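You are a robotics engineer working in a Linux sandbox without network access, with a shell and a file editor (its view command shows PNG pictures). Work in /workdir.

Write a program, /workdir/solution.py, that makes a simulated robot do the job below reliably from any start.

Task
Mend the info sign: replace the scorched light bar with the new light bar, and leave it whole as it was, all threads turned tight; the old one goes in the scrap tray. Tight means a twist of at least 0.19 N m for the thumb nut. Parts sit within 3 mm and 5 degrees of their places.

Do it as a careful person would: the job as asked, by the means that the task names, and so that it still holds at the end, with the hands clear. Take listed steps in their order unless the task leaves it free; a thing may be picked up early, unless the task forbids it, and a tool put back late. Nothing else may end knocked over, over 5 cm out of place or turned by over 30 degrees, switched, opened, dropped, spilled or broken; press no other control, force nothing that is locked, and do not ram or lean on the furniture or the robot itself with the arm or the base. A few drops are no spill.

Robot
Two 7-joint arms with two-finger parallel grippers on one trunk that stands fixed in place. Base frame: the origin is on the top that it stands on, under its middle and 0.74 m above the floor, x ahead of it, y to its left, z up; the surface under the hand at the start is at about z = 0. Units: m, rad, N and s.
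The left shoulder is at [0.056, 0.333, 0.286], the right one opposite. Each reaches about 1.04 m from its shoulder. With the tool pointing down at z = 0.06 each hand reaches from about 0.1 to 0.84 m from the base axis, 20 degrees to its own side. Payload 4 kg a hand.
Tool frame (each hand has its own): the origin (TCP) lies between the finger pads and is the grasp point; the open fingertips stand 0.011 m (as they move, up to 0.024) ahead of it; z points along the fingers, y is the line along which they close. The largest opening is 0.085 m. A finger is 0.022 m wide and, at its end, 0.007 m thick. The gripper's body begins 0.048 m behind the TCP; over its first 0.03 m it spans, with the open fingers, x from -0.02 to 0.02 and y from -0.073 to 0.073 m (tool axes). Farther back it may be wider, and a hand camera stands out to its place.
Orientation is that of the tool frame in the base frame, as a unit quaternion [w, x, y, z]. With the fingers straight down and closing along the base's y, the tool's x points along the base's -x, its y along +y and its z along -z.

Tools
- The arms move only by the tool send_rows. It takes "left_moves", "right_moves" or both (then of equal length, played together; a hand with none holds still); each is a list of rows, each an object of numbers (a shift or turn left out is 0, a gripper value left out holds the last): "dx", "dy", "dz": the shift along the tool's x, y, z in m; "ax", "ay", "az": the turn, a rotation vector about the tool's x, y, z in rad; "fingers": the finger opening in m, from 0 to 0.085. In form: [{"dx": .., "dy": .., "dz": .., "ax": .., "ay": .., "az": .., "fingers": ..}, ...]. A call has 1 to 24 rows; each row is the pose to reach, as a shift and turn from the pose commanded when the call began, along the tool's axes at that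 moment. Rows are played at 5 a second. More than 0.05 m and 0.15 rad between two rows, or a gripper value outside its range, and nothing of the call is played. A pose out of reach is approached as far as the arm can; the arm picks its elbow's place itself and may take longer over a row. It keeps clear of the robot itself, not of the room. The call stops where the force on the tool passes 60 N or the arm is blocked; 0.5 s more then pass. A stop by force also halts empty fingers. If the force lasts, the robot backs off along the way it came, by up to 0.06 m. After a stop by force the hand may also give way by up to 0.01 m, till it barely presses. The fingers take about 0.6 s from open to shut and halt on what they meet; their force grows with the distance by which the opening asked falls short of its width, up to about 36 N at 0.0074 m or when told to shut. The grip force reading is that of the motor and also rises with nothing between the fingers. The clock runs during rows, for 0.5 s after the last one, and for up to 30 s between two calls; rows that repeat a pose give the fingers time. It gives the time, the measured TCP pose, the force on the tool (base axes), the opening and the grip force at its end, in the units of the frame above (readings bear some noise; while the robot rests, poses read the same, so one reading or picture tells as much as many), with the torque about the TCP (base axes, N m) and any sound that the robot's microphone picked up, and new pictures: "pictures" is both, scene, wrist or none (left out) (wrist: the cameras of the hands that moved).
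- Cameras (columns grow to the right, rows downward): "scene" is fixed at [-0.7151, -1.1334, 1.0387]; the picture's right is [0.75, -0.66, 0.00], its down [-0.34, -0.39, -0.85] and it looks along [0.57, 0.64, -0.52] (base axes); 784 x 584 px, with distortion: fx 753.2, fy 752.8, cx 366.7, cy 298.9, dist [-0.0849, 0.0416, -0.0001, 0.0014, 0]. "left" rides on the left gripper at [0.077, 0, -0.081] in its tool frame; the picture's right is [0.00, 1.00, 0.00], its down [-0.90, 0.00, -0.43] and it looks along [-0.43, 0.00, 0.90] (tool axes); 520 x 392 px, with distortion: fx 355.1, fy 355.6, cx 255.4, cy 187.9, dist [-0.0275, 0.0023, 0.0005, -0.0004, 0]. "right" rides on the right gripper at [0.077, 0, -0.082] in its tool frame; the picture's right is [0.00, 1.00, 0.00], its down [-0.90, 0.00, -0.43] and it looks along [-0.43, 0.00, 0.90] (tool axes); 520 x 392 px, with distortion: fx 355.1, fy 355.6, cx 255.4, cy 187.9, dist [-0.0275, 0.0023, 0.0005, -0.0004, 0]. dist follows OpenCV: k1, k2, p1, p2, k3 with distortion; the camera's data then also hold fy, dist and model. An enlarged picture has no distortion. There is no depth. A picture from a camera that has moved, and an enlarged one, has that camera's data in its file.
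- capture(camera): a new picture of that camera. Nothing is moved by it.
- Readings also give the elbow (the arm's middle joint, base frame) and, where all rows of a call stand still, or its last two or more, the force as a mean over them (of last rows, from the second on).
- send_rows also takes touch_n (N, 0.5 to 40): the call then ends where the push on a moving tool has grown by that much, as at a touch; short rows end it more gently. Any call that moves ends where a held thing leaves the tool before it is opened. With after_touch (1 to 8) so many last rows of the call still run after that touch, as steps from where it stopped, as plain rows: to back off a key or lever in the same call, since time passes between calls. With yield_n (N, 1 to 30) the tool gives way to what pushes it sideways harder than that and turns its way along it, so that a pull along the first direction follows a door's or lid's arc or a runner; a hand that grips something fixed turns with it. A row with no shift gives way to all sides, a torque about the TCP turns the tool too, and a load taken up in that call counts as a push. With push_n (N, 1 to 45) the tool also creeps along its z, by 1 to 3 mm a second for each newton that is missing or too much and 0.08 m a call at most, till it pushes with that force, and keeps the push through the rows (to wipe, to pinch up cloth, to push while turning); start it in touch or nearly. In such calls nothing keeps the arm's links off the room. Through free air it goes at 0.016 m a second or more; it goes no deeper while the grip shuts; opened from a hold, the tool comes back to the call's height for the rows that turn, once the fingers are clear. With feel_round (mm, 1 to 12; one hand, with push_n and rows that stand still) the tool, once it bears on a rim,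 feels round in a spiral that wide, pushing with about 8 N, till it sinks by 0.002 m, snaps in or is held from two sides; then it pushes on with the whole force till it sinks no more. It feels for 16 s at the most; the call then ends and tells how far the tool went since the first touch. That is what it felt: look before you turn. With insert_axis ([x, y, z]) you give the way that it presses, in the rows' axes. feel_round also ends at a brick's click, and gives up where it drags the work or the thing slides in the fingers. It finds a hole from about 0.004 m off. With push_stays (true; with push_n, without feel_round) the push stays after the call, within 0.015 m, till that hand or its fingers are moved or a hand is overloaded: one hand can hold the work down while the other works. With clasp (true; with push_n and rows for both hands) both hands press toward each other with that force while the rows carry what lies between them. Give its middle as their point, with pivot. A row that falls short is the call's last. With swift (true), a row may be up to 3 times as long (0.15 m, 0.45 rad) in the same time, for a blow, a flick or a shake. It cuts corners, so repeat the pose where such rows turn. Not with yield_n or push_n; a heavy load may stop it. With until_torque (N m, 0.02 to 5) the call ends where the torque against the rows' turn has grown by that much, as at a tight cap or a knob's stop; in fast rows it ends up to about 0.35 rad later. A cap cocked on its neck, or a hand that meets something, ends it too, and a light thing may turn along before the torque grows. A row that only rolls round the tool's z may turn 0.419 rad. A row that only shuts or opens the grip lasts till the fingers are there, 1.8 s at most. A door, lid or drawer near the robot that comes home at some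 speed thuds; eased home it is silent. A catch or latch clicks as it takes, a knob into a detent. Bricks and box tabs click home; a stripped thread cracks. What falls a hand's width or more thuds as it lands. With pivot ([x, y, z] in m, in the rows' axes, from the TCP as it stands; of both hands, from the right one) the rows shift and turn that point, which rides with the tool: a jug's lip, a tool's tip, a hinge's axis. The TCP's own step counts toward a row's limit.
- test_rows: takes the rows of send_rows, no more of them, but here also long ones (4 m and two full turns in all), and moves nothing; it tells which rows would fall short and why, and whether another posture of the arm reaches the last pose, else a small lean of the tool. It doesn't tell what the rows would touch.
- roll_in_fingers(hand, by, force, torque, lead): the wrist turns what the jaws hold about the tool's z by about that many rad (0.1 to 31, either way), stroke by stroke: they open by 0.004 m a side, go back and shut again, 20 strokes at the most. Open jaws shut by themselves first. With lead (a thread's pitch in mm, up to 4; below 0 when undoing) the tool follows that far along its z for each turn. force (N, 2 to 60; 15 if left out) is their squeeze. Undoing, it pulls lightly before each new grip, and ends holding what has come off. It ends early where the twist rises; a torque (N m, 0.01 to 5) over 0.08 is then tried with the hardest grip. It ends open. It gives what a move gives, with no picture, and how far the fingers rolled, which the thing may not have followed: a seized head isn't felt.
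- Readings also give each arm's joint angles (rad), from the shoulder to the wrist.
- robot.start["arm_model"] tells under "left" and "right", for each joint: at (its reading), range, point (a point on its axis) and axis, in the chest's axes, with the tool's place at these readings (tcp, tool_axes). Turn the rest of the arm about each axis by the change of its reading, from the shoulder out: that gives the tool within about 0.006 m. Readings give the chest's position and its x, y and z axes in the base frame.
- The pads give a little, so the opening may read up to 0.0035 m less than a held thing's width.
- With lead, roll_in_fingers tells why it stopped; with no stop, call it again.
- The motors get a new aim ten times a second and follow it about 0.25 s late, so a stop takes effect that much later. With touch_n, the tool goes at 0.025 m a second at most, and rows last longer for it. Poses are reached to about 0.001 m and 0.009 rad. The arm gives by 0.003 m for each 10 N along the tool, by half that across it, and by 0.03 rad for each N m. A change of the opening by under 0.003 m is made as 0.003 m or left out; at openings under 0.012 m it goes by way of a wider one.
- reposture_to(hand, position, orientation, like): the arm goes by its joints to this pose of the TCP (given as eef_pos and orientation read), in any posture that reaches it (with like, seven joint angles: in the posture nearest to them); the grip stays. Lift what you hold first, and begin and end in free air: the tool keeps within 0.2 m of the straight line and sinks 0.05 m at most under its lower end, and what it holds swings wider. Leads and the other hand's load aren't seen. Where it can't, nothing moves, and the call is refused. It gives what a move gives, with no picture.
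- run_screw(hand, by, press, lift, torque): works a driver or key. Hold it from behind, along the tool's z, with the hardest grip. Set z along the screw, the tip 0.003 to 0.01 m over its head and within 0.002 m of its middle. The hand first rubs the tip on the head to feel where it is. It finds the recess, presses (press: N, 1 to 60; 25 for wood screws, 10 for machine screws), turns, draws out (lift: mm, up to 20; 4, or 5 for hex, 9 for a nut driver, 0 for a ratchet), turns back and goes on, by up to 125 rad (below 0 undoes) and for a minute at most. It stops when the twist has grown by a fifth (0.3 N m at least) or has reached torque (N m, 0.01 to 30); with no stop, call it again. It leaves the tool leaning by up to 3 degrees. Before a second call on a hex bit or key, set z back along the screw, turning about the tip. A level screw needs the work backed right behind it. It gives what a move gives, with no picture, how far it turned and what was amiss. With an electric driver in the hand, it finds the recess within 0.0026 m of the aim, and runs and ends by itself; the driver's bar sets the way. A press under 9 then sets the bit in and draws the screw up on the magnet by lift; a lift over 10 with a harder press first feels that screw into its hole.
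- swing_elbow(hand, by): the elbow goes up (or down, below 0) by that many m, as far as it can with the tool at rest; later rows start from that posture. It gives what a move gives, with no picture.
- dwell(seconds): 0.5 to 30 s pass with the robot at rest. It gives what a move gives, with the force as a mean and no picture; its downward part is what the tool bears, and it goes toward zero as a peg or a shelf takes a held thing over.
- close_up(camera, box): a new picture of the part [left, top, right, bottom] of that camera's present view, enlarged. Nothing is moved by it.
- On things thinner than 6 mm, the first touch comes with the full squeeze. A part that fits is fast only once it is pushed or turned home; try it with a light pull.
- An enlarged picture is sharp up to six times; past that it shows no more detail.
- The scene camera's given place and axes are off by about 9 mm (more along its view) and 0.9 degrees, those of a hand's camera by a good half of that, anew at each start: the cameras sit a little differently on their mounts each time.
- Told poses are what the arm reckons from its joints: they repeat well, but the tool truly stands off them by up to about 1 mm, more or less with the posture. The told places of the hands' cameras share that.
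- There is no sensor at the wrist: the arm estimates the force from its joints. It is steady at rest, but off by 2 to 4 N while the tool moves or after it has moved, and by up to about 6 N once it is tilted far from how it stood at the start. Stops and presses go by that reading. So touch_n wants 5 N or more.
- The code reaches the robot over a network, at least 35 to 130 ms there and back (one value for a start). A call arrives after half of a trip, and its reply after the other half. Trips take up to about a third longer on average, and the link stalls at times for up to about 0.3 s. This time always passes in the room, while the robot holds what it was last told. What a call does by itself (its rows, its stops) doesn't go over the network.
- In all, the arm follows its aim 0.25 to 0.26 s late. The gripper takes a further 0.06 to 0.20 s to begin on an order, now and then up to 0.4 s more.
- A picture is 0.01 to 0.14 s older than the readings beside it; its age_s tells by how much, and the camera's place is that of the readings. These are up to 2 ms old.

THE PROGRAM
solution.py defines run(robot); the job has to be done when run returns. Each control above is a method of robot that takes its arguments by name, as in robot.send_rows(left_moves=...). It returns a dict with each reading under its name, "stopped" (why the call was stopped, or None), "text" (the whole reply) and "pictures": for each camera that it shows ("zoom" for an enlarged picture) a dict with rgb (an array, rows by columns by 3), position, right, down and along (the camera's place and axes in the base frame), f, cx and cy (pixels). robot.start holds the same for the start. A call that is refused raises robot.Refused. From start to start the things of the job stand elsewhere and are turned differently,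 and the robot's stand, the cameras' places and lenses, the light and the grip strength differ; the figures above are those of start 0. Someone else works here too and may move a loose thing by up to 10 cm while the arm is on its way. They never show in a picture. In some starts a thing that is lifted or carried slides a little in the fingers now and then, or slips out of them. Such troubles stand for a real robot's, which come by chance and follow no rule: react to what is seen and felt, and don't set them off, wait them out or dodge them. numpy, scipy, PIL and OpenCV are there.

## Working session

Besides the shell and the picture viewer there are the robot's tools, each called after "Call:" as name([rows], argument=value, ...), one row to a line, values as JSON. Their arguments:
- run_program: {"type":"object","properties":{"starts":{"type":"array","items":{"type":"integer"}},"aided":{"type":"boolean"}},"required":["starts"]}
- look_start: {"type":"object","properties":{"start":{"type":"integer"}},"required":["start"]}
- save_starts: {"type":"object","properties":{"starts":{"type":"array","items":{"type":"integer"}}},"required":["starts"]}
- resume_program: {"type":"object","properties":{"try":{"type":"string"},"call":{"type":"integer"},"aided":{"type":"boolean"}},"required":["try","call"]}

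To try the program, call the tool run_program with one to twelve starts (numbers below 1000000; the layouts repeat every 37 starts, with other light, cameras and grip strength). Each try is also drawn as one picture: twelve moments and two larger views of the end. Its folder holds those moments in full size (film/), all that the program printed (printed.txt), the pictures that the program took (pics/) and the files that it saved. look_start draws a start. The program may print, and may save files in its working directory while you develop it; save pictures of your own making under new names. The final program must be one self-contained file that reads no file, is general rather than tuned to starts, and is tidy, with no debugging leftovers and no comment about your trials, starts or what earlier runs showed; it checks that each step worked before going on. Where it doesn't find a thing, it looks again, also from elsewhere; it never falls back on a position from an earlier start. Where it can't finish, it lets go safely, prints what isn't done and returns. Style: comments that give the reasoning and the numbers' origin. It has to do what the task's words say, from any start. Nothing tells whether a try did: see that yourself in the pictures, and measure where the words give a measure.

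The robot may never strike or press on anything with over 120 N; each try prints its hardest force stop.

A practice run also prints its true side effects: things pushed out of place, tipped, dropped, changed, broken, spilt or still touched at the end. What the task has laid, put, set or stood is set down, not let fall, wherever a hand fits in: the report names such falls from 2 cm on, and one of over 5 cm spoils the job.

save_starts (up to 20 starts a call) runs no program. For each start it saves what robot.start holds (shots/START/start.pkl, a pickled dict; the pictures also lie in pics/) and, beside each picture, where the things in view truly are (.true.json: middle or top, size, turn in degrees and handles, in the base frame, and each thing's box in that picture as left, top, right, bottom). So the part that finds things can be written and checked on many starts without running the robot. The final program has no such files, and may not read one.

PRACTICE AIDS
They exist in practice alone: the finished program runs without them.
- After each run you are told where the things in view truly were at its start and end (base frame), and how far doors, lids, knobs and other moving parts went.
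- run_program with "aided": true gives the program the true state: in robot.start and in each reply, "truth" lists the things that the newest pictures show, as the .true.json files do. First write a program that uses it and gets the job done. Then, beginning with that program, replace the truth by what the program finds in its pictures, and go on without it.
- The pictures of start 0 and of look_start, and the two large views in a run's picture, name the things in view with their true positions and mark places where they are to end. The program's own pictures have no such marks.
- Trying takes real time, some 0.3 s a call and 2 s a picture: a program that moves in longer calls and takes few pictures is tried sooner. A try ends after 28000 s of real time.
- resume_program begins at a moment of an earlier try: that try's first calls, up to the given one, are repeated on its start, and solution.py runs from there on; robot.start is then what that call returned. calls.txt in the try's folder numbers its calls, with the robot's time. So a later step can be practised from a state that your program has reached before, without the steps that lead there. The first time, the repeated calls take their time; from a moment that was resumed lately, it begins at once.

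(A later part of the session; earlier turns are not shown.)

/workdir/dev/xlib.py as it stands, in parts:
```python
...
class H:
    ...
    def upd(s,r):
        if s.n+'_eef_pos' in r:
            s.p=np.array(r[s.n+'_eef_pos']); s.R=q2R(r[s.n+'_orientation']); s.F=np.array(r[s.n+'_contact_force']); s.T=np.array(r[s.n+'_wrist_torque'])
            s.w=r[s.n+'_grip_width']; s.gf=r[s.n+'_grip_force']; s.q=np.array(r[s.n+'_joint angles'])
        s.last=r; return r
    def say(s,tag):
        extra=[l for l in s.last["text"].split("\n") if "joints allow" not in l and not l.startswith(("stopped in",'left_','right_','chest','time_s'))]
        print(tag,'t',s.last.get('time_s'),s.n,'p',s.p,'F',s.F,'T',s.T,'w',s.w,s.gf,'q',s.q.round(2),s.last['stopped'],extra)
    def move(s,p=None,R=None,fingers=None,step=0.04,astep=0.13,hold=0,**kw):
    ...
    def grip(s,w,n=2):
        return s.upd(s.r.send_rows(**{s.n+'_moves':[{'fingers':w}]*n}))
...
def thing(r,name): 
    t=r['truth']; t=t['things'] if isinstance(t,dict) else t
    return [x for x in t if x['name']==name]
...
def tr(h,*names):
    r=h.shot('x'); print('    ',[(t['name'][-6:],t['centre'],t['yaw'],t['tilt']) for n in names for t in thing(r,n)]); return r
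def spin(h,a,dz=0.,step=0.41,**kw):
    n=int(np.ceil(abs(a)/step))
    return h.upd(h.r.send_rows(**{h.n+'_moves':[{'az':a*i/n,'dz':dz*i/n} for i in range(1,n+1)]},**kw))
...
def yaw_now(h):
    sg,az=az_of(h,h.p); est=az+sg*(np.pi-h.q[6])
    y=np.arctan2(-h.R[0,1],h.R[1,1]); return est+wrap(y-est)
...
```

Call:
resume_program(try="018_start3", call=439, aided=true)

```text
start 3: the program ran to its end; ended at 858 s after 49 calls; force stops 0; side effects: is bezel is still touched; is nut0 is still touched; picture: runs/020_start3/film.png
truly, at the start (base frame, m): sign housing middle [0.337, 0.112, 0.027], turned -97.0 degrees; new light bar middle [0.171, -0.212, 0.008], turned -157.0 degrees; sign face middle [0.337, 0.112, 0.047], turned -97.0 degrees; sign frame middle [0.337, 0.112, 0.047], turned -97.0 degrees; thumb nut middle [0.353, 0.257, 0.053], turned -97.0 degrees; thumb nut middle [0.32, -0.032, 0.053], turned -97.0 degrees; scrap top [0.425, -0.32, 0.004], turned -114.0 degrees; scrap tray middle [0.425, -0.32, 0.014], turned -114.0 degrees; repair leaflet middle [0.713, 0.101, 0.133], turned -85.0 degrees
truly, at the end (base frame, m): sign housing middle [0.331, 0.114, 0.027], turned -96.0 degrees; sign face middle [0.33, 0.114, 0.047], turned -96.0 degrees; sign frame middle [0.331, 0.114, 0.047], turned -96.0 degrees; thumb nut middle [0.346, 0.259, 0.053], turned 13.0 degrees; scorched light bar middle [0.426, -0.32, 0.012], turned -114.0 degrees; scrap top [0.425, -0.32, 0.004], turned -114.0 degrees; repair leaflet middle [0.713, 0.101, 0.133], turned -85.0 degrees
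.1 -2.3] T [ 0.12 -0.05  0.03] w 0.0245 42.7 q [-0.6   0.85 -1.3   2.28  1.1   0.94  1.22] None []
     [('mb nut', [0.346, 0.259, 0.057], 106.0, 0), ('ousing', [0.331, 0.114, 0.027], -96.0, 0)]
regrip t 815.2 left p [0.3455 0.2584 0.0794] F [-2.1 -1.7 -1.8] T [0.26 0.07 0.  ] w 0.0248 43.1 q [ 0.83  0.48  0.77  2.33 -0.64  0.56 -1.  ] None []
turn t 818.6 left p [0.346  0.2585 0.0789] F [-3.4  1.7 -2.3] T [-0.11 -0.07  0.08] w 0.0248 42.6 q [-0.58  0.81 -1.25  2.28  1.08  0.9   1.25] None []
     [('mb nut', [0.346, 0.259, 0.056], -130.0, 0), ('ousing', [0.331, 0.114, 0.027], -96.0, 0)]
regrip t 824.2 left p [0.346  0.2582 0.0783] F [ 0.2 -1.8 -1.9] T [ 0.23  0.18 -0.03] w 0.0248 42.3 q [ 0.83  0.48  0.78  2.33 -0.65  0.56 -1.  ] None []
turn t 827.6 left p [0.3462 0.2588 0.0774] F [-4.3  0.2 -1.2] T [ 0.08 -0.2  -0.18] w 0.0248 42.8 q [-0.59  0.83 -1.26  2.28  1.09  0.92  1.25] None []
     [('mb nut', [0.346, 0.259, 0.055], -6.0, 0), ('ousing', [0.331, 0.114, 0.027], -96.0, 0)]
regrip t 833.3 left p [0.3455 0.2577 0.0777] F [-2.4 -2.8 -1.1] T [ 0.33  0.03 -0.01] w 0.0248 42.8 q [ 0.77  0.46  0.69  2.33 -0.59  0.53 -1.06] None []
turn t 836.7 left p [0.3458 0.259  0.0773] F [-2.7  1.  -2.6] T [ 0.16 -0.08 -0.14] w 0.0248 43.0 q [-0.56  0.78 -1.19  2.28  1.04  0.85  1.29] None []
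     [('mb nut', [0.345, 0.259, 0.055], 119.0, 0), ('ousing', [0.33, 0.114, 0.027], -96.0, 0)]
regrip t 842.2 left p [0.3449 0.2582 0.077 ] F [-2.4 -0.7 -0.6] T [ 0.24 -0.02 -0.06] w 0.0248 42.2 q [ 0.83  0.48  0.78  2.34 -0.67  0.55 -0.97] None []
turn t 845.7 left p [0.3457 0.2586 0.077 ] F [-3.6 -0.9  1.6] T [0.24 0.21 0.11] w 0.0245 43.0 q [-0.56  0.76 -1.17  2.28  1.03  0.83  1.31] None []
     [('mb nut', [0.345, 0.259, 0.054], -112.0, 0), ('ousing', [0.33, 0.114, 0.027], -96.0, 0)]
regrip t 852.3 left p [0.3454 0.2581 0.0766] F [-2.  -1.9 -1.5] T [0.07 0.06 0.  ] w 0.0241 43.6 q [ 0.7   0.45  0.6   2.33 -0.52  0.51 -1.13] None []
turn t 855.7 left p [0.3465 0.2588 0.0769] F [-3.2  1.8  0.8] T [-0.04  0.02  0.05] w 0.0241 42.6 q [-0.6   0.87 -1.31  2.28  1.12  0.96  1.21] None []
     [('mb nut', [0.346, 0.259, 0.053], 13.0, 0), ('ousing', [0.331, 0.114, 0.027], -96.0, 0)]
dwell t 856.8 left p [0.3465 0.2588 0.0769] F [-3.3  2.7  1.3] T [-0.07  0.    0.04] w 0.0241 42.5 q [-0.6   0.87 -1.31  2.28  1.12  0.96  1.21] None []
dwell t 857.8 left p [0.3465 0.2588 0.0769] F [-3.2  2.8  1.3] T [-0.07  0.    0.04] w 0.0241 43.0 q [-0.6   0.87 -1.31  2.28  1.12  0.96  1.21] None []
```

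```bash
cd /workdir && cat runs/020*/printed.txt
```

```text
touch t 767.1 left p [0.3478 0.2575 0.0879] F [-1.7 -2.5 -0.6] T [ 0.36 -0.17 -0.01] w 0.0248 42.8 q [ 0.26  0.37  0.03  2.3  -0.02  0.47 -1.68] stopped in row 5 (left hand): the force on the tool changed by as much as was asked; the commanded pose now lies on the row's line, as far along as the tool got []
     [('mb nut', [0.348, 0.257, 0.062], -35.0, 0), ('ousing', [0.331, 0.114, 0.027], -96.0, 0)]
feel t 773.6 left p [0.3459 0.2584 0.0848] F [ 0.5 -1.5 -0.7] T [ 0.26  0.   -0.11] w 0.0248 42.7 q [ 0.26  0.38  0.03  2.3  -0.02  0.46 -1.67] stopped in row 3 (left hand): it sank and bears again, or is held from two sides; the commanded pose is now the measured one ['the left tool went since the first touch: [-0.0019, 0.001, -0.0029]']
     [('mb nut', [0.346, 0.258, 0.059], -35.0, 0), ('ousing', [0.331, 0.114, 0.027], -96.0, 0)]
push turn t 780.3 left p [0.3455 0.2582 0.0844] F [-2.4 -2.1 10. ] T [ 0.19  0.05 -0.06] w 0.0248 43.1 q [-0.52  0.65 -1.06  2.28  0.91  0.74  1.44] None []
     [('mb nut', [0.346, 0.258, 0.059], 91.0, 0), ('ousing', [0.331, 0.114, 0.027], -96.0, 0)]
regrip t 786.1 left p [0.3458 0.2582 0.0813] F [ 0.7 -1.8 -1.4] T [0.25 0.08 0.15] w 0.0248 42.3 q [ 0.91  0.51  0.9   2.33 -0.72  0.61 -0.9 ] None []
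turn t 789.5 left p [0.3457 0.2585 0.0806] F [-4.9 -4.4 -1.1] T [ 0.19 -0.11 -0.06] w 0.0248 42.6 q [-0.6   0.84 -1.3   2.28  1.09  0.95  1.24] None []
     [('mb nut', [0.345, 0.258, 0.058], -144.0, 0), ('ousing', [0.33, 0.114, 0.027], -96.0, 0)]
regrip t 796.1 left p [0.3457 0.2585 0.0804] F [-1.5 -0.8 -2.1] T [ 0.1  -0.02  0.13] w 0.0245 43.0 q [ 0.81  0.47  0.75  2.32 -0.61  0.56 -1.03] None []
turn t 799.5 left p [0.3457 0.2585 0.0801] F [-4.2 -3.5 -1.8] T [ 0.09 -0.11 -0.11] w 0.0245 42.3 q [-0.58  0.81 -1.25  2.28  1.07  0.9   1.26] None []
     [('mb nut', [0.346, 0.259, 0.057], -18.0, 0), ('ousing', [0.331, 0.114, 0.027], -96.0, 0)]
regrip t 805.7 left p [0.3458 0.2584 0.08  ] F [-3.  -1.4 -1.1] T [ 0.32  0.   -0.08] w 0.0245 42.8 q [ 0.88  0.5   0.86  2.33 -0.7   0.6  -0.93] None []
turn t 809.0 left p [0.3462 0.259  0.0796] F [-3.5  0.1 -2.3] T [ 0.12 -0.05  0.03] w 0.0245 42.7 q [-0.6   0.85 -1.3   2.28  1.1   0.94  1.22] None []
     [('mb nut', [0.346, 0.259, 0.057], 106.0, 0), ('ousing', [0.331, 0.114, 0.027], -96.0, 0)]
regrip t 815.2 left p [0.3455 0.2584 0.0794] F [-2.1 -1.7 -1.8] T [0.26 0.07 0.  ] w 0.0248 43.1 q [ 0.83  0.48  0.77  2.33 -0.64  0.56 -1.  ] None []
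turn t 818.6 left p [0.346  0.2585 0.0789] F [-3.4  1.7 -2.3] T [-0.11 -0.07  0.08] w 0.0248 42.6 q [-0.58  0.81 -1.25  2.28  1.08  0.9   1.25] None []
     [('mb nut', [0.346, 0.259, 0.056], -130.0, 0), ('ousing', [0.331, 0.114, 0.027], -96.0, 0)]
regrip t 824.2 left p [0.346  0.2582 0.0783] F [ 0.2 -1.8 -1.9] T [ 0.23  0.18 -0.03] w 0.0248 42.3 q [ 0.83  0.48  0.78  2.33 -0.65  0.56 -1.  ] None []
turn t 827.6 left p [0.3462 0.2588 0.0774] F [-4.3  0.2 -1.2] T [ 0.08 -0.2  -0.18] w 0.0248 42.8 q [-0.59  0.83 -1.26  2.28  1.09  0.92  1.25] None []
     [('mb nut', [0.346, 0.259, 0.055], -6.0, 0), ('ousing', [0.331, 0.114, 0.027], -96.0, 0)]
regrip t 833.3 left p [0.3455 0.2577 0.0777] F [-2.4 -2.8 -1.1] T [ 0.33  0.03 -0.01] w 0.0248 42.8 q [ 0.77  0.46  0.69  2.33 -0.59  0.53 -1.06] None []
turn t 836.7 left p [0.3458 0.259  0.0773] F [-2.7  1.  -2.6] T [ 0.16 -0.08 -0.14] w 0.0248 43.0 q [-0.56  0.78 -1.19  2.28  1.04  0.85  1.29] None []
     [('mb nut', [0.345, 0.259, 0.055], 119.0, 0), ('ousing', [0.33, 0.114, 0.027], -96.0, 0)]
regrip t 842.2 left p [0.3449 0.2582 0.077 ] F [-2.4 -0.7 -0.6] T [ 0.24 -0.02 -0.06] w 0.0248 42.2 q [ 0.83  0.48  0.78  2.34 -0.67  0.55 -0.97] None []
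turn t 845.7 left p [0.3457 0.2586 0.077 ] F [-3.6 -0.9  1.6] T [0.24 0.21 0.11] w 0.0245 43.0 q [-0.56  0.76 -1.17  2.28  1.03  0.83  1.31] None []
     [('mb nut', [0.345, 0.259, 0.054], -112.0, 0), ('ousing', [0.33, 0.114, 0.027], -96.0, 0)]
regrip t 852.3 left p [0.3454 0.2581 0.0766] F [-2.  -1.9 -1.5] T [0.07 0.06 0.  ] w 0.0241 43.6 q [ 0.7   0.45  0.6   2.33 -0.52  0.51 -1.13] None []
turn t 855.7 left p [0.3465 0.2588 0.0769] F [-3.2  1.8  0.8] T [-0.04  0.02  0.05] w 0.0241 42.6 q [-0.6   0.87 -1.31  2.28  1.12  0.96  1.21] None []
     [('mb nut', [0.346, 0.259, 0.053], 13.0, 0), ('ousing', [0.331, 0.114, 0.027], -96.0, 0)]
dwell t 856.8 left p [0.3465 0.2588 0.0769] F [-3.3  2.7  1.3] T [-0.07  0.    0.04] w 0.0241 42.5 q [-0.6   0.87 -1.31  2.28  1.12  0.96  1.21] None []
dwell t 857.8 left p [0.3465 0.2588 0.0769] F [-3.2  2.8  1.3] T [-0.07  0.    0.04] w 0.0241 43.0 q [-0.6   0.87 -1.31  2.28  1.12  0.96  1.21] None []
```

```bash
cd /workdir && tail -3 runs/020*/calls.txt && cat > dev/x15.py <<'EOF'
def run(robot):
    L=H(robot,'left')
    L.grip(0.032,1); spin(L,-4.1); L.move(L.p+[0,0,0.0012]); L.grip(0,1); L.say('regrip')
    y0=yaw_now(L)
    for k in range(24):
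        spin(L,0.4 if k<3 else 0.12); 
        r=robot.capture(camera='left')
        print(k,'turned',round(y0-yaw_now(L),3),'p',L.p,'F',L.F,'T',L.T,L.w,[(t['centre'],t['yaw']) for t in thing(r,'thumb nut')+thing(r,'sign housing')],L.last['stopped'],[l for l in L.last['text'].split('\n') if 'sound' in l or 'crack' in l])
EOF
cat dev/xlib.py dev/x15.py > solution.py
```

```text
486 855.7 s capture
487 856.8 s dwell
488 857.8 s dwell
```

Call:
resume_program(try="020_start3", call=488, aided=true)

```text
start 3: the program ran to its end; ended at 885 s after 52 calls; force stops 0; side effects: is nut0 is still touched; picture: runs/021_start3/film.png
truly, at the start (base frame, m): sign housing middle [0.337, 0.112, 0.027], turned -97.0 degrees; new light bar middle [0.171, -0.212, 0.008], turned -157.0 degrees; sign face middle [0.337, 0.112, 0.047], turned -97.0 degrees; sign frame middle [0.337, 0.112, 0.047], turned -97.0 degrees; thumb nut middle [0.353, 0.257, 0.053], turned -97.0 degrees; thumb nut middle [0.32, -0.032, 0.053], turned -97.0 degrees; scrap top [0.425, -0.32, 0.004], turned -114.0 degrees; scrap tray middle [0.425, -0.32, 0.014], turned -114.0 degrees; repair leaflet middle [0.713, 0.101, 0.133], turned -85.0 degrees
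truly, at the end (base frame, m): sign housing middle [0.33, 0.114, 0.027], turned -96.0 degrees; sign face middle [0.33, 0.114, 0.047], turned -96.0 degrees; sign frame middle [0.331, 0.114, 0.047], turned -96.0 degrees; thumb nut middle [0.345, 0.259, 0.053], turned -58.0 degrees; scorched light bar middle [0.426, -0.32, 0.012], turned -114.0 degrees; scrap top [0.425, -0.32, 0.004], turned -114.0 degrees; repair leaflet middle [0.713, 0.101, 0.133], turned -85.0 degrees
5 0.2577 0.077 ] F [ 4.1 -2.4 -0.3] T [-0.18  0.01  0.16] 0.0245 [([0.346, 0.259, 0.053], -54.0), ([0.331, 0.114, 0.027], -96.0)] None []
10 turned 2.149 p [0.3475 0.2572 0.0771] F [ 2.3 -4.8 -2.6] T [-0.07 -0.07  0.2 ] 0.0241 [([0.346, 0.259, 0.053], -54.0), ([0.331, 0.114, 0.027], -96.0)] None []
11 turned 2.269 p [0.3467 0.2572 0.0772] F [ 0.9 -7.3 -2.4] T [ 0.16 -0.04  0.28] 0.0245 [([0.345, 0.259, 0.053], -56.0), ([0.33, 0.114, 0.027], -96.0)] None []
12 turned 2.387 p [0.3465 0.2571 0.0771] F [ 1.6 -3.2 -1.8] T [-0.33  0.31  0.28] 0.0248 [([0.345, 0.259, 0.053], -57.0), ([0.33, 0.114, 0.027], -96.0)] None []
13 turned 2.514 p [0.3465 0.2566 0.0769] F [ 0.8 -5.1 -1.5] T [-0.07  0.06  0.08] 0.0248 [([0.345, 0.259, 0.053], -57.0), ([0.33, 0.114, 0.027], -96.0)] None []
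14 turned 2.641 p [0.3454 0.2576 0.0768] F [-1.2 -3.6 -1.1] T [ 0.09  0.02 -0.11] 0.0245 [([0.345, 0.259, 0.053], -58.0), ([0.48, 0.39, 0.008], -135.0), ([0.33, 0.114, 0.027], -96.0)] None []
15 turned 2.746 p [0.3453 0.2585 0.0767] F [-2.2 -2.5 -1.9] T [0.1  0.1  0.29] 0.0245 [([0.345, 0.259, 0.053], -58.0), ([0.48, 0.39, 0.008], -135.0), ([0.33, 0.114, 0.027], -96.0)] None []
16 turned 2.863 p [0.3451 0.2591 0.0767] F [-2.6 -3.2 -1.1] T [ 0.21 -0.08  0.35] 0.0248 [([0.345, 0.259, 0.053], -58.0), ([0.48, 0.39, 0.008], -135.0), ([0.33, 0.114, 0.027], -96.0)] None []
17 turned 2.989 p [0.3453 0.2583 0.0766] F [-1.8 -0.9 -1.9] T [-0.01  0.12  0.2 ] 0.0248 [([0.345, 0.259, 0.053], -58.0), ([0.48, 0.39, 0.008], -135.0), ([0.33, 0.114, 0.027], -96.0)] None []
18 turned 3.12 p [0.3453 0.2588 0.0766] F [-2.7 -0.7 -0.2] T [0.14 0.13 0.04] 0.0248 [([0.345, 0.259, 0.053], -58.0), ([0.33, 0.114, 0.027], -96.0)] None []
19 turned 3.237 p [0.3454 0.2585 0.0765] F [-4.2 -2.1 -0.7] T [ 0.32 -0.17  0.04] 0.0241 [([0.345, 0.259, 0.053], -58.0), ([0.33, 0.114, 0.027], -96.0)] None []
20 turned 3.344 p [0.3453 0.2587 0.0765] F [-4.  -1.8 -1.2] T [0.41 0.11 0.26] 0.0245 [([0.345, 0.259, 0.053], -58.0), ([0.33, 0.114, 0.027], -96.0)] None []
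21 turned 3.47 p [0.3454 0.2587 0.0765] F [-2.1 -1.9 -1.1] T [0.58 0.01 0.19] 0.0248 [([0.345, 0.259, 0.053], -58.0), ([0.33, 0.114, 0.027], -96.0)] None []
22 turned 3.598 p [0.3452 0.2584 0.0765] F [-4.1 -1.  -1.3] T [0.08 0.06 0.03] 0.0248 [([0.345, 0.259, 0.053], -58.0), ([0.33, 0.114, 0.027], -96.0)] None []
23 turned 3.718 p [0.3452 0.2582 0.0765] F [-3.4 -0.6 -0.4] T [ 0.18  0.3  -0.17] 0.0245 [([0.345, 0.259, 0.053], -58.0), ([0.33, 0.114, 0.027], -96.0)] None []
```

```bash
cd /workdir && cat runs/021*/printed.txt
```

```text
regrip t 865.0 left p [0.346  0.2587 0.0766] F [-0.3 -1.4 -1.8] T [ 0.27 -0.14 -0.11] w 0.0245 42.0 q [ 0.83  0.49  0.78  2.33 -0.67  0.56 -0.97] None []
0 turned 0.405 p [0.346  0.2586 0.0765] F [ 0.4 -2.2 -1.9] T [ 0.49  0.03 -0.14] 0.0245 [([0.346, 0.259, 0.053], -11.0), ([0.331, 0.114, 0.027], -96.0)] None []
1 turned 0.797 p [0.3462 0.2586 0.0764] F [-0.5 -1.1 -1.1] T [ 0.25 -0.01 -0.05] 0.0245 [([0.346, 0.259, 0.053], -34.0), ([0.331, 0.114, 0.027], -96.0)] None []
2 turned 1.188 p [0.3465 0.2587 0.0766] F [ 0.9 -1.1 -1.5] T [ 0.15 -0.2   0.32] 0.0248 [([0.346, 0.259, 0.053], -52.0), ([0.331, 0.114, 0.027], -96.0)] None []
3 turned 1.311 p [0.3461 0.2585 0.0764] F [ 0.7 -1.8 -1.7] T [0.28 0.11 0.32] 0.0248 [([0.346, 0.259, 0.053], -53.0), ([0.331, 0.114, 0.027], -96.0)] None []
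4 turned 1.433 p [0.346  0.2585 0.0764] F [ 0.7 -1.9 -1.7] T [0.29 0.09 0.19] 0.0248 [([0.346, 0.259, 0.053], -53.0), ([0.331, 0.114, 0.027], -96.0)] None []
5 turned 1.555 p [0.346  0.2585 0.0764] F [-0.1 -2.4 -0.3] T [0.53 0.09 0.23] 0.0245 [([0.346, 0.259, 0.053], -53.0), ([0.331, 0.114, 0.027], -96.0)] None []
6 turned 1.665 p [0.3462 0.2584 0.0764] F [-0.5 -3.1 -1.6] T [ 0.33 -0.07  0.57] 0.0245 [([0.346, 0.259, 0.053], -53.0), ([0.331, 0.114, 0.027], -96.0)] None []
7 turned 1.786 p [0.3464 0.2583 0.0764] F [-1.3 -2.3 -2. ] T [ 0.32 -0.21  0.41] 0.0248 [([0.346, 0.259, 0.053], -54.0), ([0.331, 0.114, 0.027], -96.0)] None []
8 turned 1.913 p [0.3468 0.258  0.0767] F [ 0.7 -1.  -2.1] T [-0.19 -0.36  0.2 ] 0.0248 [([0.346, 0.259, 0.053], -54.0), ([0.331, 0.114, 0.027], -96.0)] None []
9 turned 2.035 p [0.3475 0.2577 0.077 ] F [ 4.1 -2.4 -0.3] T [-0.18  0.01  0.16] 0.0245 [([0.346, 0.259, 0.053], -54.0), ([0.331, 0.114, 0.027], -96.0)] None []
10 turned 2.149 p [0.3475 0.2572 0.0771] F [ 2.3 -4.8 -2.6] T [-0.07 -0.07  0.2 ] 0.0241 [([0.346, 0.259, 0.053], -54.0), ([0.331, 0.114, 0.027], -96.0)] None []
11 turned 2.269 p [0.3467 0.2572 0.0772] F [ 0.9 -7.3 -2.4] T [ 0.16 -0.04  0.28] 0.0245 [([0.345, 0.259, 0.053], -56.0), ([0.33, 0.114, 0.027], -96.0)] None []
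12 turned 2.387 p [0.3465 0.2571 0.0771] F [ 1.6 -3.2 -1.8] T [-0.33  0.31  0.28] 0.0248 [([0.345, 0.259, 0.053], -57.0), ([0.33, 0.114, 0.027], -96.0)] None []
13 turned 2.514 p [0.3465 0.2566 0.0769] F [ 0.8 -5.1 -1.5] T [-0.07  0.06  0.08] 0.0248 [([0.345, 0.259, 0.053], -57.0), ([0.33, 0.114, 0.027], -96.0)] None []
14 turned 2.641 p [0.3454 0.2576 0.0768] F [-1.2 -3.6 -1.1] T [ 0.09  0.02 -0.11] 0.0245 [([0.345, 0.259, 0.053], -58.0), ([0.48, 0.39, 0.008], -135.0), ([0.33, 0.114, 0.027], -96.0)] None []
15 turned 2.746 p [0.3453 0.2585 0.0767] F [-2.2 -2.5 -1.9] T [0.1  0.1  0.29] 0.0245 [([0.345, 0.259, 0.053], -58.0), ([0.48, 0.39, 0.008], -135.0), ([0.33, 0.114, 0.027], -96.0)] None []
16 turned 2.863 p [0.3451 0.2591 0.0767] F [-2.6 -3.2 -1.1] T [ 0.21 -0.08  0.35] 0.0248 [([0.345, 0.259, 0.053], -58.0), ([0.48, 0.39, 0.008], -135.0), ([0.33, 0.114, 0.027], -96.0)] None []
17 turned 2.989 p [0.3453 0.2583 0.0766] F [-1.8 -0.9 -1.9] T [-0.01  0.12  0.2 ] 0.0248 [([0.345, 0.259, 0.053], -58.0), ([0.48, 0.39, 0.008], -135.0), ([0.33, 0.114, 0.027], -96.0)] None []
18 turned 3.12 p [0.3453 0.2588 0.0766] F [-2.7 -0.7 -0.2] T [0.14 0.13 0.04] 0.0248 [([0.345, 0.259, 0.053], -58.0), ([0.33, 0.114, 0.027], -96.0)] None []
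19 turned 3.237 p [0.3454 0.2585 0.0765] F [-4.2 -2.1 -0.7] T [ 0.32 -0.17  0.04] 0.0241 [([0.345, 0.259, 0.053], -58.0), ([0.33, 0.114, 0.027], -96.0)] None []
20 turned 3.344 p [0.3453 0.2587 0.0765] F [-4.  -1.8 -1.2] T [0.41 0.11 0.26] 0.0245 [([0.345, 0.259, 0.053], -58.0), ([0.33, 0.114, 0.027], -96.0)] None []
21 turned 3.47 p [0.3454 0.2587 0.0765] F [-2.1 -1.9 -1.1] T [0.58 0.01 0.19] 0.0248 [([0.345, 0.259, 0.053], -58.0), ([0.33, 0.114, 0.027], -96.0)] None []
22 turned 3.598 p [0.3452 0.2584 0.0765] F [-4.1 -1.  -1.3] T [0.08 0.06 0.03] 0.0248 [([0.345, 0.259, 0.053], -58.0), ([0.33, 0.114, 0.027], -96.0)] None []
23 turned 3.718 p [0.3452 0.2582 0.0765] F [-3.4 -0.6 -0.4] T [ 0.18  0.3  -0.17] 0.0245 [([0.345, 0.259, 0.053], -58.0), ([0.33, 0.114, 0.027], -96.0)] None []
```

```bash
cd /workdir && cat > dev/x16.py <<'EOF'
def run(robot):
    L=H(robot,'left')
    L.grip(0.032,1); spin(L,-2.2); L.move(L.p+[0,0,0.0016]); L.say('ready')
    for tq in (0.15,0.22,0.3,0.45):
        L.upd(robot.roll_in_fingers(hand='left',by=3.0,force=15,torque=tq,lead=1.0)); L.say('roll %.2f'%tq); tr(L,'thumb nut','sign housing')
    for k in range(5):
        L.grip(0,1); L.upd(robot.dwell(seconds=0.5)); T0=L.T[2]
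        L.upd(robot.send_rows(left_moves=[{'az':0.1},{'az':0.2}])); T1=L.T[2]
        L.upd(robot.dwell(seconds=0.5)); T2=L.T[2]
        L.upd(robot.dwell(seconds=2)); T3=L.T[2]
        L.grip(0.032,1); T4=L.T[2]
        L.upd(robot.dwell(seconds=0.5)); T5=L.T[2]
        print('T',T0,T1,T2,T3,T4,T5); tr(L,'thumb nut')
        spin(L,-0.2)
EOF
cat dev/xlib.py dev/x16.py > solution.py
```

```text
(no output)
```

Call:
resume_program(try="020_start3", call=488, aided=true)

```text
start 3: the program ran to its end; ended at 960 s after 56 calls; force stops 0; side effects: none; picture: runs/022_start3/film.png
truly, at the start (base frame, m): sign housing middle [0.337, 0.112, 0.027], turned -97.0 degrees; new light bar middle [0.171, -0.212, 0.008], turned -157.0 degrees; sign face middle [0.337, 0.112, 0.047], turned -97.0 degrees; sign frame middle [0.337, 0.112, 0.047], turned -97.0 degrees; thumb nut middle [0.353, 0.257, 0.053], turned -97.0 degrees; thumb nut middle [0.32, -0.032, 0.053], turned -97.0 degrees; scrap top [0.425, -0.32, 0.004], turned -114.0 degrees; scrap tray middle [0.425, -0.32, 0.014], turned -114.0 degrees; repair leaflet middle [0.713, 0.101, 0.133], turned -85.0 degrees
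truly, at the end (base frame, m): sign housing middle [0.33, 0.114, 0.027], turned -96.0 degrees; sign face middle [0.33, 0.114, 0.047], turned -96.0 degrees; sign frame middle [0.33, 0.113, 0.047], turned -96.0 degrees; thumb nut middle [0.345, 0.258, 0.053], turned -55.0 degrees; thumb nut middle [0.48, 0.39, 0.008], turned -135.0 degrees; scorched light bar middle [0.426, -0.32, 0.012], turned -114.0 degrees; scrap top [0.425, -0.32, 0.004], turned -114.0 degrees; repair leaflet middle [0.713, 0.101, 0.133], turned -85.0 degrees
ready t 862.7 left p [0.3465 0.2578 0.0775] F [-0.9 -1.2 -3.1] T [ 0.25 -0.16 -0.14] w 0.0325 0.0 q [ 0.12  0.41 -0.15  2.3   0.14  0.44  0.05] None []
roll 0.15 t 876.4 left p [0.346  0.2588 0.0779] F [-1.7 -0.9 -1.5] T [ 0.15 -0.24 -0.24] w 0.0374 0.1 q [ 0.06  0.42 -0.22  2.31  0.21  0.44  0.24] the twist at the wrist rose to the torque asked for ['fingers rolled: 0.716', 'strokes: 2', 'stopped: the twist at the wrist rose to the torque asked for']
     [('mb nut', [0.346, 0.259, 0.053], -38.0, 0), ('ousing', [0.331, 0.114, 0.027], -96.0, 0)]
roll 0.22 t 888.0 left p [0.3461 0.2588 0.0784] F [-0.2 -1.5 -1.9] T [ 0.08 -0.2  -0.05] w 0.0374 0.0 q [ 0.02  0.42 -0.27  2.3   0.24  0.45  0.35] the twist at the wrist rose to the torque asked for ['fingers rolled: 0.017', 'strokes: 2', 'stopped: the twist at the wrist rose to the torque asked for']
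     [('mb nut', [0.346, 0.259, 0.053], -44.0, 0), ('ousing', [0.331, 0.114, 0.027], -96.0, 0)]
roll 0.30 t 899.9 left p [0.3458 0.2591 0.0794] F [ 0.5 -1.  -2.7] T [ 0.27  0.11 -0.05] w 0.0371 0.1 q [-0.02  0.42 -0.32  2.3   0.29  0.46  0.48] the twist at the wrist rose to the torque asked for ['fingers rolled: 0.017', 'strokes: 2', 'stopped: the twist at the wrist rose to the torque asked for']
     [('mb nut', [0.346, 0.259, 0.053], -44.0, 0), ('ousing', [0.331, 0.114, 0.027], -96.0, 0)]
roll 0.45 t 911.6 left p [0.346  0.2587 0.0796] F [ 0.1 -1.  -2.1] T [ 0.19  0.08 -0.06] w 0.036 0.0 q [-0.04  0.43 -0.36  2.3   0.34  0.47  0.59] the twist at the wrist rose to the torque asked for ['fingers rolled: 0.017', 'strokes: 2', 'stopped: the twist at the wrist rose to the torque asked for']
     [('mb nut', [0.346, 0.259, 0.053], -52.0, 0), ('mb nut', [0.48, 0.39, 0.008], -135.0, 0), ('ousing', [0.331, 0.114, 0.027], -96.0, 0)]
T -0.17 0.4 0.25 0.01 -0.05 -0.05
     [('mb nut', [0.346, 0.259, 0.053], -55.0, 0), ('mb nut', [0.48, 0.39, 0.008], -135.0, 0)]
T -0.24 0.45 0.2 0.06 -0.04 -0.04
     [('mb nut', [0.346, 0.259, 0.053], -55.0, 0), ('mb nut', [0.48, 0.39, 0.008], -135.0, 0)]
T 0.06 0.49 0.21 0.12 0.01 0.02
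     [('mb nut', [0.346, 0.259, 0.053], -55.0, 0), ('mb nut', [0.48, 0.39, 0.008], -135.0, 0)]
T -0.18 0.37 0.27 -0.07 -0.12 -0.11
     [('mb nut', [0.346, 0.258, 0.053], -55.0, 0), ('mb nut', [0.48, 0.39, 0.008], -135.0, 0)]
T -0.32 0.2 -0.05 0.12 -0.24 -0.23
     [('mb nut', [0.345, 0.258, 0.053], -55.0, 0), ('mb nut', [0.48, 0.39, 0.008], -135.0, 0)]
```

```bash
cd /workdir && cat runs/022*/printed.txt
```

```text
ready t 862.7 left p [0.3465 0.2578 0.0775] F [-0.9 -1.2 -3.1] T [ 0.25 -0.16 -0.14] w 0.0325 0.0 q [ 0.12  0.41 -0.15  2.3   0.14  0.44  0.05] None []
roll 0.15 t 876.4 left p [0.346  0.2588 0.0779] F [-1.7 -0.9 -1.5] T [ 0.15 -0.24 -0.24] w 0.0374 0.1 q [ 0.06  0.42 -0.22  2.31  0.21  0.44  0.24] the twist at the wrist rose to the torque asked for ['fingers rolled: 0.716', 'strokes: 2', 'stopped: the twist at the wrist rose to the torque asked for']
     [('mb nut', [0.346, 0.259, 0.053], -38.0, 0), ('ousing', [0.331, 0.114, 0.027], -96.0, 0)]
roll 0.22 t 888.0 left p [0.3461 0.2588 0.0784] F [-0.2 -1.5 -1.9] T [ 0.08 -0.2  -0.05] w 0.0374 0.0 q [ 0.02  0.42 -0.27  2.3   0.24  0.45  0.35] the twist at the wrist rose to the torque asked for ['fingers rolled: 0.017', 'strokes: 2', 'stopped: the twist at the wrist rose to the torque asked for']
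     [('mb nut', [0.346, 0.259, 0.053], -44.0, 0), ('ousing', [0.331, 0.114, 0.027], -96.0, 0)]
roll 0.30 t 899.9 left p [0.3458 0.2591 0.0794] F [ 0.5 -1.  -2.7] T [ 0.27  0.11 -0.05] w 0.0371 0.1 q [-0.02  0.42 -0.32  2.3   0.29  0.46  0.48] the twist at the wrist rose to the torque asked for ['fingers rolled: 0.017', 'strokes: 2', 'stopped: the twist at the wrist rose to the torque asked for']
     [('mb nut', [0.346, 0.259, 0.053], -44.0, 0), ('ousing', [0.331, 0.114, 0.027], -96.0, 0)]
roll 0.45 t 911.6 left p [0.346  0.2587 0.0796] F [ 0.1 -1.  -2.1] T [ 0.19  0.08 -0.06] w 0.036 0.0 q [-0.04  0.43 -0.36  2.3   0.34  0.47  0.59] the twist at the wrist rose to the torque asked for ['fingers rolled: 0.017', 'strokes: 2', 'stopped: the twist at the wrist rose to the torque asked for']
     [('mb nut', [0.346, 0.259, 0.053], -52.0, 0), ('mb nut', [0.48, 0.39, 0.008], -135.0, 0), ('ousing', [0.331, 0.114, 0.027], -96.0, 0)]
T -0.17 0.4 0.25 0.01 -0.05 -0.05
     [('mb nut', [0.346, 0.259, 0.053], -55.0, 0), ('mb nut', [0.48, 0.39, 0.008], -135.0, 0)]
T -0.24 0.45 0.2 0.06 -0.04 -0.04
     [('mb nut', [0.346, 0.259, 0.053], -55.0, 0), ('mb nut', [0.48, 0.39, 0.008], -135.0, 0)]
T 0.06 0.49 0.21 0.12 0.01 0.02
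     [('mb nut', [0.346, 0.259, 0.053], -55.0, 0), ('mb nut', [0.48, 0.39, 0.008], -135.0, 0)]
T -0.18 0.37 0.27 -0.07 -0.12 -0.11
     [('mb nut', [0.346, 0.258, 0.053], -55.0, 0), ('mb nut', [0.48, 0.39, 0.008], -135.0, 0)]
T -0.32 0.2 -0.05 0.12 -0.24 -0.23
     [('mb nut', [0.345, 0.258, 0.053], -55.0, 0), ('mb nut', [0.48, 0.39, 0.008], -135.0, 0)]
```

```bash
cd /workdir && cat dev/survey.py && python3 - <<'EOF'
import json,glob,collections
S=collections.defaultdict(set)
for s in range(37):
    for f in glob.glob(f'shots/{s}/pics/*.true.json'):
        t=json.load(open(f)); t=t['things'] if isinstance(t,dict) else t
        for x in t: S[x['name']].add(tuple(x.get('size',[])))
for k,v in S.items(): print(k,v)
EOF
```

```text
import json,pickle,glob,numpy as np
from PIL import Image, ImageDraw
ims=[]
for s in range(37):
    d=pickle.load(open(f'shots/{s}/start.pkl','rb'))
    T={}
    for c in ['scene','left','right']:
        for t in json.load(open(f'shots/{s}/pics/000_{c}.true.json'))['things']:
            T[t['name']]=t
    def f(n):
        if n not in T: return n[:4]+' ---'
        t=T[n]; return '%s (%.2f %.2f) %4d'%(n[:5],*t['centre'][:2],t['yaw'])
    print(s,f('sign housing'),f('new light bar'),f('scrap tray'),f('repair leaflet'),'L',np.round(d['left_eef_pos'],2),'R',np.round(d['right_eef_pos'],2), set(T)-{'sign housing','new light bar','scrap tray','repair leaflet','sign face','sign frame','thumb nut','scrap'} or '', d['chest position'][2])
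    im=Image.fromarray(d['pictures']['scene']['rgb']).resize((490,365)); ImageDraw.Draw(im).text((5,5),str(s),fill=(255,255,0)); ims.append(im)
for k in range(0,37,12):
    sh=Image.new('RGB',(490*4,365*3))
    for i,im in enumerate(ims[k:k+12]): sh.paste(im,(490*(i%4),365*(i//4)))
    sh.save(f'dev/sheet{k//12}.jpg',quality=90)
sign housing {(0.32, 0.17, 0.054)}
new light bar {(0.18, 0.018, 0.015)}
sign face {(0.243, 0.163, 0.022)}
sign frame {(0.32, 0.17, 0.013)}
thumb nut {(0.025, 0.025, 0.016)}
scrap {(0.234, 0.104)}
repair leaflet {(0.42, 0.193, 0.265)}
scrap tray {(0.24, 0.11, 0.028)}
```

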